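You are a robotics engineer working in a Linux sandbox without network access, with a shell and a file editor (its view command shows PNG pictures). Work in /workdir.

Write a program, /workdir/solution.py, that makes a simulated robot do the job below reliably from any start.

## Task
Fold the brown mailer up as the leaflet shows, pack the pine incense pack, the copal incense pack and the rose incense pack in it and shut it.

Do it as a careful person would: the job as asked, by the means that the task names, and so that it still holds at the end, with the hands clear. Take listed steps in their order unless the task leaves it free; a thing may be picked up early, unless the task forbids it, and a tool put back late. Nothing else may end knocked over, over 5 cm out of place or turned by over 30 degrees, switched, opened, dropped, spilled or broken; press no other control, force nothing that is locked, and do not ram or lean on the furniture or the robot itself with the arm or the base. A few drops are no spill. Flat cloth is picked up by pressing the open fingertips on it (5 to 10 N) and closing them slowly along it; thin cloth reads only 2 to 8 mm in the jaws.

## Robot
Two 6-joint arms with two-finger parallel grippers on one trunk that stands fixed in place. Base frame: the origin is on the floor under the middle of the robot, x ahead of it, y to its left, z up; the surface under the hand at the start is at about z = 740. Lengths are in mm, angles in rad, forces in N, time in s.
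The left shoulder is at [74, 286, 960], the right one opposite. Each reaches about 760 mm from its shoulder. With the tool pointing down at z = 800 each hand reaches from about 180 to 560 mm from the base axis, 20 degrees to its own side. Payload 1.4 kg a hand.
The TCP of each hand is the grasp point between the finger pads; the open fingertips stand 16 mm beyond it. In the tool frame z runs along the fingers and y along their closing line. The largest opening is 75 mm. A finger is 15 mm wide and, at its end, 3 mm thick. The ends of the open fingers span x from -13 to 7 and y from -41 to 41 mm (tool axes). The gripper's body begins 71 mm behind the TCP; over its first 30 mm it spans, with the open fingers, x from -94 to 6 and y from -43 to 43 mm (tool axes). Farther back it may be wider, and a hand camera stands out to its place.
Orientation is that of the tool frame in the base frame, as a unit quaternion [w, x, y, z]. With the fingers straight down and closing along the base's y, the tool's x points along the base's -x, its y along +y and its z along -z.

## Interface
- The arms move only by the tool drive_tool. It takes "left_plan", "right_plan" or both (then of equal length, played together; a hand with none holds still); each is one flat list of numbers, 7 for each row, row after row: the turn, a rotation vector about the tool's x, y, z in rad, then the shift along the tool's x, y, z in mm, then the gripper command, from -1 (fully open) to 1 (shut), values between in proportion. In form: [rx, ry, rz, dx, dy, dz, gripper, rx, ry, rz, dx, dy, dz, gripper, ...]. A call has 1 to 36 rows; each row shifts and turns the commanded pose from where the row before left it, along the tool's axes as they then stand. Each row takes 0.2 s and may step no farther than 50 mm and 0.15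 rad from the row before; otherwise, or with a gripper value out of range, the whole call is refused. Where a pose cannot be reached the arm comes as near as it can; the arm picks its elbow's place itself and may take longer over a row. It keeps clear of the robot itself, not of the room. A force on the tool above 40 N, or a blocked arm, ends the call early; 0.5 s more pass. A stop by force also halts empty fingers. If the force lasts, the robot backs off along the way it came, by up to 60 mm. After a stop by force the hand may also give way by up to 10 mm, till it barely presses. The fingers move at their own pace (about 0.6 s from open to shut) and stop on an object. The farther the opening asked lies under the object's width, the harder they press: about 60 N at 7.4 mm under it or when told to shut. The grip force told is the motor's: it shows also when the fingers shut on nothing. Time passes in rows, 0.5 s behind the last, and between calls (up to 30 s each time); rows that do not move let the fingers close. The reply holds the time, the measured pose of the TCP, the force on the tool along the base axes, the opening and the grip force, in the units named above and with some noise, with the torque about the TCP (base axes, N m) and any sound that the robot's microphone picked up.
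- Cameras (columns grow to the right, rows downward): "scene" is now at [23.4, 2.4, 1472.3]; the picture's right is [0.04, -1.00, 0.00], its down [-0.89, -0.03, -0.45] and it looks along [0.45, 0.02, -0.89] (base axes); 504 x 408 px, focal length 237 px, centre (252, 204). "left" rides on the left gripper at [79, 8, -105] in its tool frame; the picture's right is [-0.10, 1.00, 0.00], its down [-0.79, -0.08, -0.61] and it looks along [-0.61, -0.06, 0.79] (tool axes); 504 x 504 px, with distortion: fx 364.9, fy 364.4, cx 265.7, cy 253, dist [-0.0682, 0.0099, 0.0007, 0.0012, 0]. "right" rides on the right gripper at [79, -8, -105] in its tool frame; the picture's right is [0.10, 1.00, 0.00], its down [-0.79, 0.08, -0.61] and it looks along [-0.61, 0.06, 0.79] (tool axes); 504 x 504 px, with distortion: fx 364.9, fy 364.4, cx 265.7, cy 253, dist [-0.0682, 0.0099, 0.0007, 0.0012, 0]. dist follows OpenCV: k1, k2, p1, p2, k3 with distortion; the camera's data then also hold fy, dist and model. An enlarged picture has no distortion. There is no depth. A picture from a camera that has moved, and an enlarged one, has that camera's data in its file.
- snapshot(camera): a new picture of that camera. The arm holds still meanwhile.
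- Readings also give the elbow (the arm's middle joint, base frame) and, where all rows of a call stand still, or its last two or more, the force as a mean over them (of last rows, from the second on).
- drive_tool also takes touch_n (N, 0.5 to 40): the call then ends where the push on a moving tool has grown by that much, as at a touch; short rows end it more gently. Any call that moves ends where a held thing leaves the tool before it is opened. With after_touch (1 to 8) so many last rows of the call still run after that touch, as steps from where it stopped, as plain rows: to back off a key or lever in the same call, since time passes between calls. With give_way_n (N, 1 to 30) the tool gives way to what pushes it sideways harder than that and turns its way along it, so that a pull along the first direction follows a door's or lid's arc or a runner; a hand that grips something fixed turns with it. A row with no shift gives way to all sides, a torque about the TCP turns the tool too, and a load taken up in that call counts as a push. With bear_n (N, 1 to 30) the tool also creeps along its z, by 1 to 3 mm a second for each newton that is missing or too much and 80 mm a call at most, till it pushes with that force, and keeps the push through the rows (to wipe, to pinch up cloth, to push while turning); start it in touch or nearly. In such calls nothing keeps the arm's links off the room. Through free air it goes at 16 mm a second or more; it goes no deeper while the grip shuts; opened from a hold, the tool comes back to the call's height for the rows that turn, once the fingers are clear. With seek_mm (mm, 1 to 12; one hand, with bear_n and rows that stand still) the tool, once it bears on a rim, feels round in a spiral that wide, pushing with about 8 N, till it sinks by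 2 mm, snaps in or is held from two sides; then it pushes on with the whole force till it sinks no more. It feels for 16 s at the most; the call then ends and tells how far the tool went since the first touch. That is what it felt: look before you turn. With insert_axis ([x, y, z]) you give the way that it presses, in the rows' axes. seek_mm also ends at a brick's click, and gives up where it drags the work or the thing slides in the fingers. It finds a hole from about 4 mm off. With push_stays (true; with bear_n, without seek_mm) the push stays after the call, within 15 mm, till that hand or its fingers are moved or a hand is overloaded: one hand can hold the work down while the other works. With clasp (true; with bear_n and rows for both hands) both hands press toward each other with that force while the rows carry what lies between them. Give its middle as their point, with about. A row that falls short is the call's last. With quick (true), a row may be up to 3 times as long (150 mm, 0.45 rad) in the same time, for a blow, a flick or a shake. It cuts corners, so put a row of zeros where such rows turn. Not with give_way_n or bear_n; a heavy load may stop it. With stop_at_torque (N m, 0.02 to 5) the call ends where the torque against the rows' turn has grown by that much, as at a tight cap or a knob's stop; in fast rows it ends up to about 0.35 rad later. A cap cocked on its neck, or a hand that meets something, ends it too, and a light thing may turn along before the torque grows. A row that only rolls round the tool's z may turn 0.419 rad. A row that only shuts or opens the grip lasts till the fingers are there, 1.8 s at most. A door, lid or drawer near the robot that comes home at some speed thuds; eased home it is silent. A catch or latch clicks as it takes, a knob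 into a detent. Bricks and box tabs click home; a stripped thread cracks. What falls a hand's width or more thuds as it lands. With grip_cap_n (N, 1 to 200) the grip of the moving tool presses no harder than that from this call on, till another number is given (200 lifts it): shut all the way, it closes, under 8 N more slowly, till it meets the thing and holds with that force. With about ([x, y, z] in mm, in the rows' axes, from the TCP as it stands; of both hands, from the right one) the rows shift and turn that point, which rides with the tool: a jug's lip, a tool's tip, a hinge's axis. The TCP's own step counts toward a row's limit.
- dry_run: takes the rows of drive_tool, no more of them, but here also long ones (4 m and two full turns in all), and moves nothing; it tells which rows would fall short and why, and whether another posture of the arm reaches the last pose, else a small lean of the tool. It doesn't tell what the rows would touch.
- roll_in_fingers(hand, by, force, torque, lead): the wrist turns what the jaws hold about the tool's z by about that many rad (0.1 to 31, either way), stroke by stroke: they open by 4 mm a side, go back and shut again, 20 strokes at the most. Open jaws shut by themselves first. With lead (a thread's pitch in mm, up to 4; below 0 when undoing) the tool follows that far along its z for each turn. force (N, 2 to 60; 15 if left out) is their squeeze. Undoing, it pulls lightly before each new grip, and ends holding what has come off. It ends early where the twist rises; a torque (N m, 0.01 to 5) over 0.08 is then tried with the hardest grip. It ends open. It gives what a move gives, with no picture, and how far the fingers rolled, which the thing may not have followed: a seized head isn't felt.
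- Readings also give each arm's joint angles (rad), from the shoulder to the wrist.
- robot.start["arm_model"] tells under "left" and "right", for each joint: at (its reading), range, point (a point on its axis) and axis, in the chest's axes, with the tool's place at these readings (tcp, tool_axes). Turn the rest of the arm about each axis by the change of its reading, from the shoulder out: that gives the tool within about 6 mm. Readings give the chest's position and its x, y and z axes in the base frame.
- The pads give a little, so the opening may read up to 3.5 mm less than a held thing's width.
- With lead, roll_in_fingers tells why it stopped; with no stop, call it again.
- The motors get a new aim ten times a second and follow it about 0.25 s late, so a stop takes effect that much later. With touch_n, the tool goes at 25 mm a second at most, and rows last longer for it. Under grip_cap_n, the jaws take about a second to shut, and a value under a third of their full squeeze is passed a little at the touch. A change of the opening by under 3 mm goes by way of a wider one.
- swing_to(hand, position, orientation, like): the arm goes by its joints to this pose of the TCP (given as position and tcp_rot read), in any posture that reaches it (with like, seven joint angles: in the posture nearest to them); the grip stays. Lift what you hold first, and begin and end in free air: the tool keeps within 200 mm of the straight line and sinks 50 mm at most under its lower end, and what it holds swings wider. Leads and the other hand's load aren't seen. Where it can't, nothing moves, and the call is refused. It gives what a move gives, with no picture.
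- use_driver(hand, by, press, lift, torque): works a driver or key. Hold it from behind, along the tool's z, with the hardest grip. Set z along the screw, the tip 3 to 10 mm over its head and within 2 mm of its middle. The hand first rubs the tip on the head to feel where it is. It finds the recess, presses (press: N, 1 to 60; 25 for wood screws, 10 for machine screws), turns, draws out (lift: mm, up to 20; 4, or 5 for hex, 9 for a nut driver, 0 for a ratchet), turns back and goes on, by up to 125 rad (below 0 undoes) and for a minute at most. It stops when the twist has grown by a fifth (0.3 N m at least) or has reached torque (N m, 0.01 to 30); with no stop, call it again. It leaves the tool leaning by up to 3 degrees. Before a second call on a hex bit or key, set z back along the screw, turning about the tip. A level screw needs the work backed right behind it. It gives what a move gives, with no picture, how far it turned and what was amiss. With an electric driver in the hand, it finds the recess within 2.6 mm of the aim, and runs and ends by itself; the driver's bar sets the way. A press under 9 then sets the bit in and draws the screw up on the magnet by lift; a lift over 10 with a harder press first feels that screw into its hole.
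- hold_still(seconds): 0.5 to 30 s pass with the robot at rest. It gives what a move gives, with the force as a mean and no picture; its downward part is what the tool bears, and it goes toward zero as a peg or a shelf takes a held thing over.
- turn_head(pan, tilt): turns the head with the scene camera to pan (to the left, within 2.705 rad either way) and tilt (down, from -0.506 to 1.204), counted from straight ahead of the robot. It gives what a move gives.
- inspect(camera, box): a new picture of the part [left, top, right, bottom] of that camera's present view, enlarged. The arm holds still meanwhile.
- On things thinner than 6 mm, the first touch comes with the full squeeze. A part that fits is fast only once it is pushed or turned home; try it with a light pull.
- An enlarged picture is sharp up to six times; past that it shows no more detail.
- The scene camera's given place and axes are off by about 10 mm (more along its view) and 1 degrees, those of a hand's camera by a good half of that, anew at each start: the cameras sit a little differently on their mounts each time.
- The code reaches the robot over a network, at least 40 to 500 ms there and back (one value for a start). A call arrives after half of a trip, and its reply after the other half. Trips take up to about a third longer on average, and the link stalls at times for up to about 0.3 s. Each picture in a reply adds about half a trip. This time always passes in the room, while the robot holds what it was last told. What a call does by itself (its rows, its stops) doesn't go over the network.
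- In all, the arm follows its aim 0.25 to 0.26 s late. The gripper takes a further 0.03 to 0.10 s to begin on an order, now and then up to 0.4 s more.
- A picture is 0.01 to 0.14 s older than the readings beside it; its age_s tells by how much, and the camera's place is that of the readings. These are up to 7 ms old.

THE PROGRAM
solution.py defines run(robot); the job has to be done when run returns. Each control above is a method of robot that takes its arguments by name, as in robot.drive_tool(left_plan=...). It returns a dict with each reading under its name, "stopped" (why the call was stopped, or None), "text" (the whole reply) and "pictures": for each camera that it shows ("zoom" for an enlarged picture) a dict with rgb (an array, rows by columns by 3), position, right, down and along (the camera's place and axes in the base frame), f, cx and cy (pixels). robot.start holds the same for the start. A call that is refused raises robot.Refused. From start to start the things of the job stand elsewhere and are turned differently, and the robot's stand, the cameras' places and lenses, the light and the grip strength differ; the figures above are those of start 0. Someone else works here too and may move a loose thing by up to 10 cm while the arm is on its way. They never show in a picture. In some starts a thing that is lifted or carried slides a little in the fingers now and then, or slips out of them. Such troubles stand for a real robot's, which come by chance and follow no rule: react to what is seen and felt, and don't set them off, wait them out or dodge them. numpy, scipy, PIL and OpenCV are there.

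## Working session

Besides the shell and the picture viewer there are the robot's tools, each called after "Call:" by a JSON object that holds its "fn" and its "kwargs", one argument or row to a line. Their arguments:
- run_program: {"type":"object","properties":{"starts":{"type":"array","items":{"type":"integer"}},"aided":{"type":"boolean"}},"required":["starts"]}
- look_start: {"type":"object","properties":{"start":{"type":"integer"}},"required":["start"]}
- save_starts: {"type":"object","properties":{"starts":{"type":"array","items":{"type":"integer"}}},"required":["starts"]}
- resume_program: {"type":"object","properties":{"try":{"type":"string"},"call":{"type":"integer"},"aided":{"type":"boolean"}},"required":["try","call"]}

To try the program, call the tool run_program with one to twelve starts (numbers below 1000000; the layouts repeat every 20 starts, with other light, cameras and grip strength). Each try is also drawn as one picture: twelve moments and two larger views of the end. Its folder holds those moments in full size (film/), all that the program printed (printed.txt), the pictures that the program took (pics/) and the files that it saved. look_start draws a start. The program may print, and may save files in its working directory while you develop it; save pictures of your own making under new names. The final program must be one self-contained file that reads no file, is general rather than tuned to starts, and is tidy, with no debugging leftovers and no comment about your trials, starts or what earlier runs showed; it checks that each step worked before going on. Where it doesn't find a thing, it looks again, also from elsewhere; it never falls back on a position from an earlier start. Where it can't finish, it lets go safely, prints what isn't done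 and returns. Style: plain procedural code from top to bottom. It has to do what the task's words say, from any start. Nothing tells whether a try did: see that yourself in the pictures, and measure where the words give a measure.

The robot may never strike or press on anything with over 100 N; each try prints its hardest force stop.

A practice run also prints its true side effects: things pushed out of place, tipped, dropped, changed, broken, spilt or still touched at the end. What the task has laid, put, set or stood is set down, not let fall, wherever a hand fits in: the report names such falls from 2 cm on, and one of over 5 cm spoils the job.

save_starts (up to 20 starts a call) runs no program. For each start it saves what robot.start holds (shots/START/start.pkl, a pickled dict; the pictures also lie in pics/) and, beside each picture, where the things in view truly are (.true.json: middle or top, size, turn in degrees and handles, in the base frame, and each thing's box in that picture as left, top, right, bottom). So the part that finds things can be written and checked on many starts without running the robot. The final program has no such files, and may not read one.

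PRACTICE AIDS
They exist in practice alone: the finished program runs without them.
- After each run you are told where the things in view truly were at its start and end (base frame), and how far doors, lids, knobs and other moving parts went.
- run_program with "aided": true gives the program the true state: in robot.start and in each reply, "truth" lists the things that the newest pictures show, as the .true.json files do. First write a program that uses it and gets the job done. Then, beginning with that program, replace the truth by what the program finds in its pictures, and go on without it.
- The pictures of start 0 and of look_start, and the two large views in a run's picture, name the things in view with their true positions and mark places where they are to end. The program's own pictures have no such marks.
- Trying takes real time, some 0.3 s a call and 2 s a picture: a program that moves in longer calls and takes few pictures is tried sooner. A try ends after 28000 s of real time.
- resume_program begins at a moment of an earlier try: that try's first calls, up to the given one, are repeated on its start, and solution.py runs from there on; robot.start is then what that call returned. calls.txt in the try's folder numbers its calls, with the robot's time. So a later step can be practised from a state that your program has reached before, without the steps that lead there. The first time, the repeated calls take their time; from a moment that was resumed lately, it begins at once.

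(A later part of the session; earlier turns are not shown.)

View /workdir/tmp_pk.png

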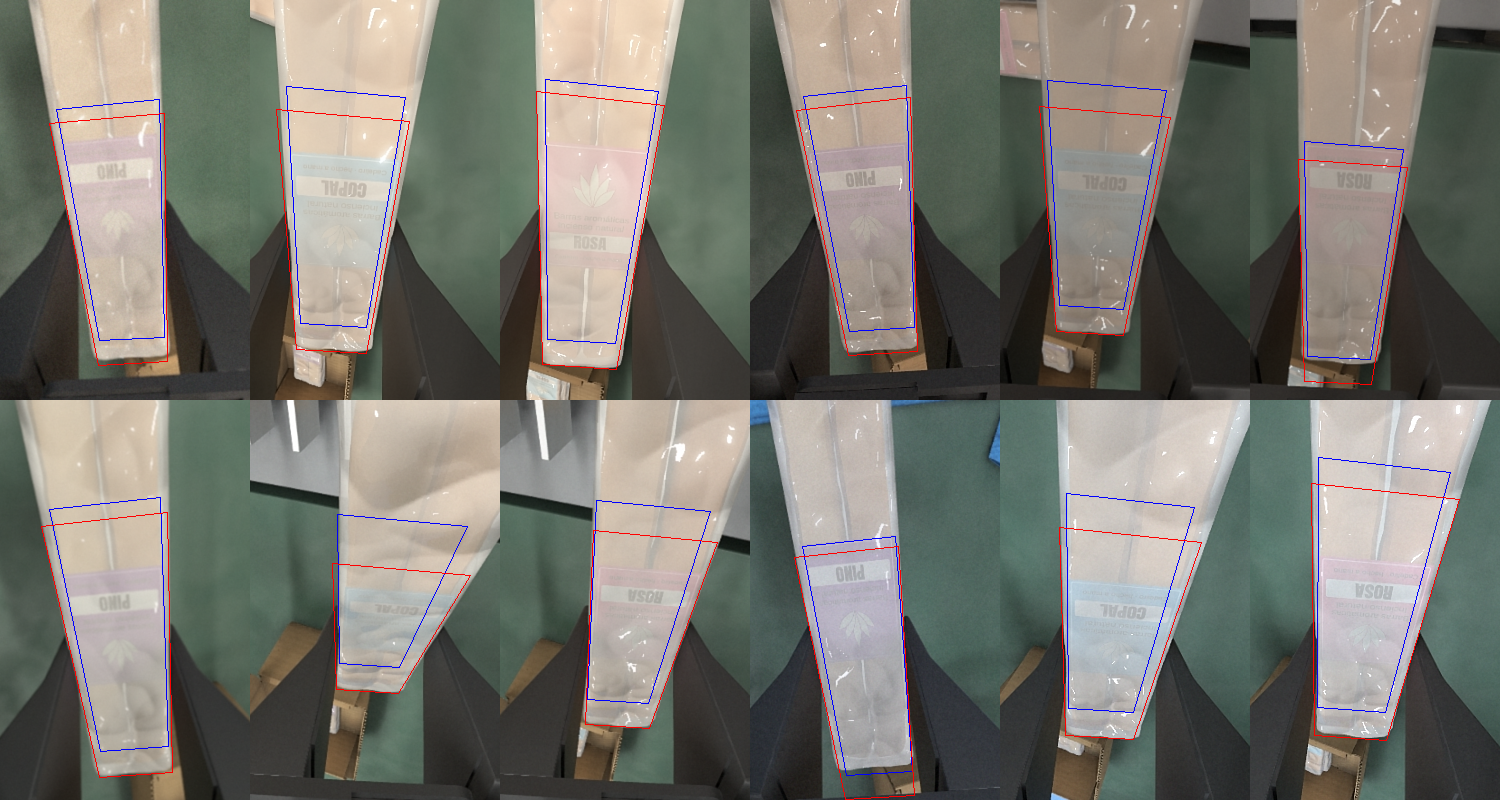

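```bash
cd /workdir && wc -l src/*.py && cat src/j_job.py && cat src/i_shut.py
```

```text
   141 src/a_math.py
   235 src/b_see.py
   279 src/c_arm.py
    83 src/d_cal.py
   135 src/dev.py
   146 src/e_track.py
   453 src/f_fold.py
   104 src/g_packsee.py
   220 src/h_pack.py
   141 src/i_shut.py
   219 src/j_job.py
  2156 total


# ---------------------------------------------------------------- the job

def back_off(rig):
    """After a move that was cut short: open the hands a little, draw them back and up, the holding one last."""
    holder = rig.pop("hold", ("right",))[0]
    for hand in (OTHER[holder], holder):
        tip, R = tip_pose(rig, hand)
        gap = min(rig["read"][hand + "_opening"] + 18, 75.0)
        if tip[2] < TABLE + 150 or abs(in_box(rig["box"], tip)[1]) < 200:
            back = tip - 60 * R[:, 2], R, gap, NO_FORCE
            try:
                drive(rig, 100, 1, 200, **{hand: [(tip, R, gap, NO_FORCE), back, lifted(back, max(back[0][2] - TABLE, 110))]})
            except Stopped:
                pass
        restart_from_here(rig, hand, gap)


def attempt(rig, step, *args):
    """Do a step; if a move is cut short, back off. Gives what the step gives, or None."""
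    try:
        return step(rig, *args)
    except Stopped as stop:
        DEBUG("STOPPED", step.__name__, stop); ALARM(rig)
        back_off(rig)


def review(rig, *unsure):
    stand_aside(rig)
    locate(rig, *unsure)
    CHECK(rig)


def repeat(rig, what, done, unsure, step, *args):
    """Do a step and look at the mailer, until the step's purpose is seen to be met."""
    for _ in range(5):
        if done():
            return
        STAGE(rig, what)
        attempt(rig, step, *args)
        review(rig, *unsure)
    if not done():
        raise Failed(what + " didn't succeed")


def near(rig, place, within):
    return (abs(rig["box"] - place) < within).all()


def make_room(rig):
    """Lay the packs out of the blank's way; gives the y at which it is to be folded."""
    y, slack = None, 0
    for _ in range(9):
        view, packs = find_packs(rig, 3)
        if len(packs) < 3:
            raise Failed("not all three packs are seen")
        locate(rig)
        if y is not None and not any((oblong(place, *PACK[:2]) & working_room(rig["box"], y, slack + 4)[1]).any() for place in packs):
            return y
        plan = plan_room(rig, view, packs, slack)
        if plan is None:
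            y, slack = None, slack + 12
            continue
        y, moves = plan
        DEBUG("   plan", y, slack, [spot for _, _, spot in moves])
        if not all(attempt(rig, move_pack, *move) for move in moves):
            y = None
        elif not moves:
            return y
    raise Failed("the packs could not be laid aside")


def raise_back(rig, place):
    if rig["folds"]["back"] < 12 and not near(rig, place, (22, 35, 9)):
        slide(rig, place)
    elif rig["folds"]["back"] >= 12 or lift_front(rig):
        stand_aside(rig, "left")
        lift_back(rig)


def raise_front(rig):
    if rig["folds"]["front"] > 7 or lift_front(rig):
        stand_aside(rig)
        hold_down(rig, "left", (4, 6), leaning("left", 19, 25, 88), 23)
        if rig["folds"]["front"] < 35:
            push_front(rig, "right", 90)
        push_front(rig, "right", 113)
        let_go(rig)


def straighten(rig, place):
    take_front(rig, "right", -35)
    carry(rig, rig["box"] * (1, 1, 0), place)
    leave_front(rig)


def fold_side(rig, side):
    """The other hand holds the floor down while this one turns the ears in and rolls the side wall over them."""
    ears = [side + " back ear", side + " front ear"]
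    hold_down(rig, *{"left": ("right", (15, -20), leaning("right", 29, 98, 108)), "right": ("left", (0, 25), leaning("left", 28, 95, 95))}[side])
    for _ in range(3):
        for ear in ears:
            if rig["folds"][ear] < 42:
                push_ear(rig, side, ear.split()[1], 105)
        stand_aside(rig, side)
        locate(rig, *ears, "front"); CHECK(rig)
        if min(rig["folds"][ear] for ear in ears) >= 42:
            locked = roll_side(rig, side)
            let_go(rig)
            return locked
    let_go(rig)


def fold_walls(rig):
    y = make_room(rig)
    folds, aslant, straight = rig["folds"], vec(ASLANT[0], y, ASLANT[1]), vec(STRAIGHT, y, 0)
    repeat(rig, "sliding the blank into reach", lambda: near(rig, aslant, (12, 20, 5)), (), slide, aslant)
    repeat(rig, "raising the back wall", lambda: folds["back"] > 48, ("front", "back"), raise_back, aslant)
    repeat(rig, "raising the front wall", lambda: folds["front"] > 48, ("front", "back"), raise_front)
    repeat(rig, "turning the blank straight", lambda: near(rig, straight, (9, 20, 5)), ("front", "back"), straighten, straight)
    for side in ("right", "left"):
        repeat(rig, "raising the %s side" % side, lambda: folds[side + " inner"] > 10, (), lift_strip, side)
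    for side in SIDE:
        STAGE(rig, "folding the %s side" % side)
        if not attempt(rig, fold_side, side):
            raise Failed("the %s side wall didn't lock" % side)
        review(rig, "front", "back")


def square_walls(rig):
    if rig["box"][2] < 40 or rig["folds"]["back"] < 62:
        square_front(rig)
        carry(rig, vec(350, 0, 50))
        prop_lid(rig)
        leave_front(rig)
    take_front(rig, "right")
    carry(rig, TURNED)
    square_back(rig)
    leave_front(rig)


def turn_back(rig):
    """The left hand takes the tray by its front wall, from over the lid if need be, and turns the wall towards the robot."""
    if rig["box"][2] > 30:
        travel(rig, left=over_lid(rig, 150, 28.0))
        drive(rig, 220, left=[over_lid(rig, -25, 28.0)])
    take_front(rig, "left")
    carry(rig, PACKING)
    leave_front(rig)


def square_tray(rig):
    repeat(rig, "squaring the walls", lambda: rig["folds"]["back"] > 82, (), square_walls)
    repeat(rig, "turning the tray back", lambda: near(rig, PACKING, (14, 20, 7)), (), turn_back)


def pack_all(rig):
    packed = 0
    for _ in range(9):
        STAGE(rig, "pack %d" % packed)
        view, packs = find_packs(rig, 3 - packed)
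        locate(rig); CHECK(rig)
        if len(packs) < 3 - packed:
            packed = max(packed, packs_in_tray(rig))
        if len(packs) < 3 - packed:
            raise Failed("a pack isn't seen")
        if packed < 3:
            place = next_pack(view, packs)
            hand = hand_for(rig, place)
            lean = lean_for(hand, place)
            if lean is None:
                raise Failed("a pack lies out of reach")
            if attempt(rig, pick_pack, hand, place, lean) and attempt(rig, put_pack, hand, place, lean, packed):
                packed += 1
        if packed == 3:
            return
    raise Failed("a pack could not be put in")


def bend_wing(rig, side):
    hold_front(rig, OTHER[side])
    fold_wing(rig, side)
    let_go(rig, gap=24.0)


def shut_lid(rig):
    folds = rig["folds"]
    review(rig)
    repeat(rig, "turning the tray back", lambda: near(rig, PACKING, (20, 25, 9)), (), turn_back)
    STAGE(rig, "tops")
    for side in ("right", "left"):
        attempt(rig, press_side, side)
    review(rig)
    for side in ("right", "left"):
        repeat(rig, "folding the %s wing" % side, lambda: folds[side + " wing"] > 83, (side + " wing",), bend_wing, side)
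    repeat(rig, "folding the tuck flap", lambda: folds["tuck"] > 35, ("tuck",), fold_tuck)
    repeat(rig, "lowering the lid", lambda: folds["lid"] > 60, (), lower_lid)
    STAGE(rig, "front")
    attempt(rig, press_front)
    review(rig)


JOB = (("measuring the blank", survey), ("folding the walls", fold_walls), ("squaring the tray", square_tray),
       ("packing the incense", pack_all), ("shutting the lid", shut_lid))


def run(robot):
    rig = new_rig(robot)
    for k, (_, stage) in enumerate(JOB):
        try:
            stage(rig)
        except (Failed, robot.Refused) as trouble:
            DEBUG("FAILED", trouble, WHERE(trouble))
            print("Stopped:", trouble)
            print("Not done:", ", ".join(what for what, _ in JOB[k:]))
            back_off(rig)
            return
    print("The mailer is folded, packed and shut.")


# ---------------------------------------------------------------- shutting the lid

def press_side(rig, side):
    """Shut fingertips press a side wall's top home again after the ears have lifted it."""
    def goal_at(press):
        return box_goal(rig, mirrored(side, (-8, 108.5, 74)), ry(-14) @ leaning(side, 3, 90, 90), 0.0, vec(0, 0, -press))

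    travel(rig, **{side: lifted(goal_at(0), 90)})
    settle(rig, side)
    drive(rig, 70, pause=1, **{side: [goal_at(0), goal_at(26)]})
    DEBUG("   top", tip_in_box(rig, side), live(rig))
    drive(rig, 200, **{side: [goal_at(0), moved(rig, side, goal_at(0), (-10, 10, 30)), moved(rig, side, goal_at(0), (-30, 120, 40))]})


def hold_front(rig, hand):
    """Hold the tray by its front wall with a hand that leans to its own side."""
    def goal_at(inner, gap):
        return box_goal(rig, mirrored(hand, (inner - gap / 2, 40, CARD + 4)), ry(-2) @ leaning(hand, 22, 90, 90), gap)

    travel(rig, **{hand: lifted(goal_at(-36, 26.0), 100)})
    settle(rig, hand)
    drive(rig, 130, **{hand: [lifted(goal_at(-36, 26.0), 14)]})
    grip(rig, hand, 0.0)
    rig["hold"] = hand, goal_at(-47.5, 0.0), 14
    drive(rig, 100, **{hand: [holding(rig, NO_FORCE)]})


def pushed_forward(rig, angle):
    """The folds as a push on a flap that has turned by this angle takes the play out of the back wall."""
    share = np.clip(angle / 60, 0, 1)
    return dict(rig["folds"], back=rig["folds"]["back"] + share * (88 - rig["folds"]["back"]), lid=rig["folds"]["lid"] + 3 * share)


def fold_wing(rig, side):
    """One fingertip sweeps the wing round; then the jaws pinch it towards the lid, so far that it stays square."""
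    rest = rig["folds"][side + " wing"]

    def goal_at(angle, gap=75.0, clear=0.0):
        out = 2.5 + clear + 1.5 * (cos(angle) > 0)
        spot = 172, 102 + 47 * cos(angle) + out * sin(angle), CARD / 2 + 47 * sin(angle) - out * cos(angle) - gap / 2
        tip = on_panel(pushed_forward(rig, angle - rest), "lid", mirrored(side, spot))
        return box_goal(rig, tip, leaning(side, 72, 90, 90), gap)

    start = moved(rig, side, goal_at(min(rest, 80)), (20, 0, 0))
    travel(rig, **{side: moved(rig, side, start, (0, 50, 0))})
    settle(rig, side)
    drive(rig, 110, **{side: [start]})
    drive(rig, 90, **{side: [goal_at(angle, 75.0, -3) for angle in np.arange(rest, 121, 20)] + [goal_at(135, 52.0)]}); PEEK(rig, 0)
    drive(rig, 50, **{side: [goal_at(148, 34.0), goal_at(165, 16.0)]})
    grip(rig, side, 0.0, 25)
    DEBUG("   wing", in_box(rig["box"], rig["goal"][side][0]) - tip_in_box(rig, side), rig["read"][side + "_opening"], live(rig))
    drive(rig, 140, cap=200, **{side: [goal_at(140, 50.0), goal_at(115), goal_at(90), moved(rig, side, goal_at(90), (0, 90, 0))]})
    rig["folds"][side + " wing"] = 88.0


def fold_tuck(rig, target=104):
    """Take the tuck flap by its side edge and turn it forwards."""
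    rest = rig["folds"]["tuck"]

    def goal_at(angle, gap=0.0, out=0):
        R, t = placing(dict(pushed_forward(rig, angle - rest), tuck=angle), "tuck")
        axes = R @ rx(-7 * angle / target) @ rz(63 + 9 * angle / target) @ frame((-1, 0, 0), (0, -1, 0))
        return box_goal(rig, R @ (250, 66, CARD / 2) + t - out * axes[:, 2], axes, gap)

    travel(rig, left=goal_at(rest, 56.0, 110))
    drive(rig, 160, left=[goal_at(rest, 56.0, 55)])
    settle(rig, "left")
    drive(rig, 110, left=[goal_at(rest, 56.0)])
    DEBUG("   tuck", grip(rig, "left", 0.0), live(rig))
    for angles in np.array_split(np.linspace(rest, target, 9), 3):
        drive(rig, 80, pause=1, left=[goal_at(angle) for angle in angles])
        DEBUG("   tuck", in_box(rig["box"], rig["goal"]["left"][0]) - tip_in_box(rig, "left"), rig["read"]["left_opening"], live(rig))
    after = max(rest, set_after(target - 5))
    drive(rig, 120, left=[goal_at(90), goal_at(70), goal_at(after)])
    grip(rig, "left", 36.0)
    drive(rig, 160, left=[goal_at(after, 36.0, 70)])
    rig["folds"]["tuck"] = after


def cradle_goal(rig, hand, lid, tuck, on_tuck, pitch, press, gap=None):
    """Jaws astride the ridge between lid and tuck flap, one fingertip on each."""
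    folds, across = dict(rig["folds"], back=90.0, lid=lid, tuck=tuck), ry(-pitch)[:, 0]
    front = on_panel(folds, "tuck", (210.6 + on_tuck, 0, 0))
    face = panel_directions(folds, "lid")[1]
    gap = gap or (on_panel(folds, "lid", (160, 0, 0)) - front) @ face / (across @ face)
    return box_goal(rig, front + across * gap / 2, ry(-pitch) @ leaning(hand, 0, 90, 90), gap, vec(-0.1, 0, -1) * press)


def lid_goal(rig, hand, lid, pitch, press, gap):
    """Open jaws whose far fingertip bears on the middle of the lid."""
    touch = on_panel(dict(rig["folds"], back=90.0, lid=lid), "lid", (169, 0, 0))
    return box_goal(rig, touch - ry(-pitch)[:, 0] * gap / 2, ry(-pitch) @ leaning(hand, 0, 90, 90), gap,
                    vec(-0.7 * cos(lid), 0, -1) * press)


# The way down: the folds of lid and tuck flap, the near fingertip's distance from their crease, the hand's lean,
# its push and its opening (0: both fingertips touch).
CRADLE = ((8, 66, 52, 18, 0, 66.0), (14, 82, 53, 12, 1, 66.0), (17, 98, 52, 8, 2, 66.0), (20, 116, 50, 8, 4, 0),
          (27, 119, 50, 13, 6, 0), (36, 120, 50, 17, 6, 0), (45, 120, 49, 21, 6, 0), (53, 119, 46, 24, 7, 0),
          (60, 116, 39, 25, 7, 0))


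def lower_lid(rig):
    """One hand's jaws bend the tuck flap in and bring the lid down, so that the flap goes in behind the front wall.

    The other hand guides the wing that stands farther out past its side wall."""
    guide = min(SIDE, key=lambda side: rig["folds"][side + " wing"])
    hand = OTHER[guide]

    def beside(out):
        return box_goal(rig, mirrored(guide, (14, out, 93)), leaning(guide, 68, 100, 90), 0.0)

    start = cradle_goal(rig, hand, 0, 34, 50, 22, 0, 66.0)
    travel(rig, **{hand: lifted(start, 240), guide: beside(150)})
    drive(rig, 120, **{hand: [start], guide: [beside(125)]})
    settle(rig, hand, guide)
    for step, out in zip(CRADLE, (116, 104, 97, 97, 99, 125, 150, 170, 190)):
        drive(rig, 60, **{hand: [cradle_goal(rig, hand, *step)], guide: [beside(out)]})
        DEBUG("   cradle", step[:2], tip_in_box(rig, hand) - in_box(rig["box"], rig["goal"][hand][0]), rig["read"][hand + "_opening"], live(rig))
    for step in ((63, 6, 6, 46.0), (70, -4, 6, 75.0), (84, -6, 9, 75.0), (90, -6, 16, 75.0)):
        drive(rig, 60, **{hand: [lid_goal(rig, hand, *step)]})
        DEBUG("   lid", step[0], tip_in_box(rig, hand) - in_box(rig["box"], rig["goal"][hand][0]), live(rig))
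    drive(rig, 100, **{hand: [lifted(rig["goal"][hand], 130)]}); PEEK(rig, 0)
    rig["folds"].update(lid=88.0, tuck=90.0)


def press_front(rig):
    """The tuck flap has pushed the front wall out: one hand holds the lid down, the other pushes the wall upright again."""
    def pusher(u, force=0):
        return box_goal(rig, (u, -40, 56), leaning("right", 40, 160, 80), 0.0, vec(force, 0, -0.3 * force))

    hold_down(rig, "left", (-2, 50), leaning("left", 25, 80, 90), 22, level=77)
    travel(rig, right=lifted(pusher(-80), 100))
    drive(rig, 140, right=[pusher(-76)])
    settle(rig, "right")
    drive_held(rig, 50, "right", [pusher(-58, 2), pusher(-51, 11)], pause=2)
    DEBUG("   front", tip_in_box(rig, "right"), tip_in_box(rig, "left"), live(rig))
    drive_held(rig, 90, "right", [pusher(-58), pusher(-80), lifted(pusher(-85), 110)])
    let_go(rig, 130); PEEK(rig, 0)
```

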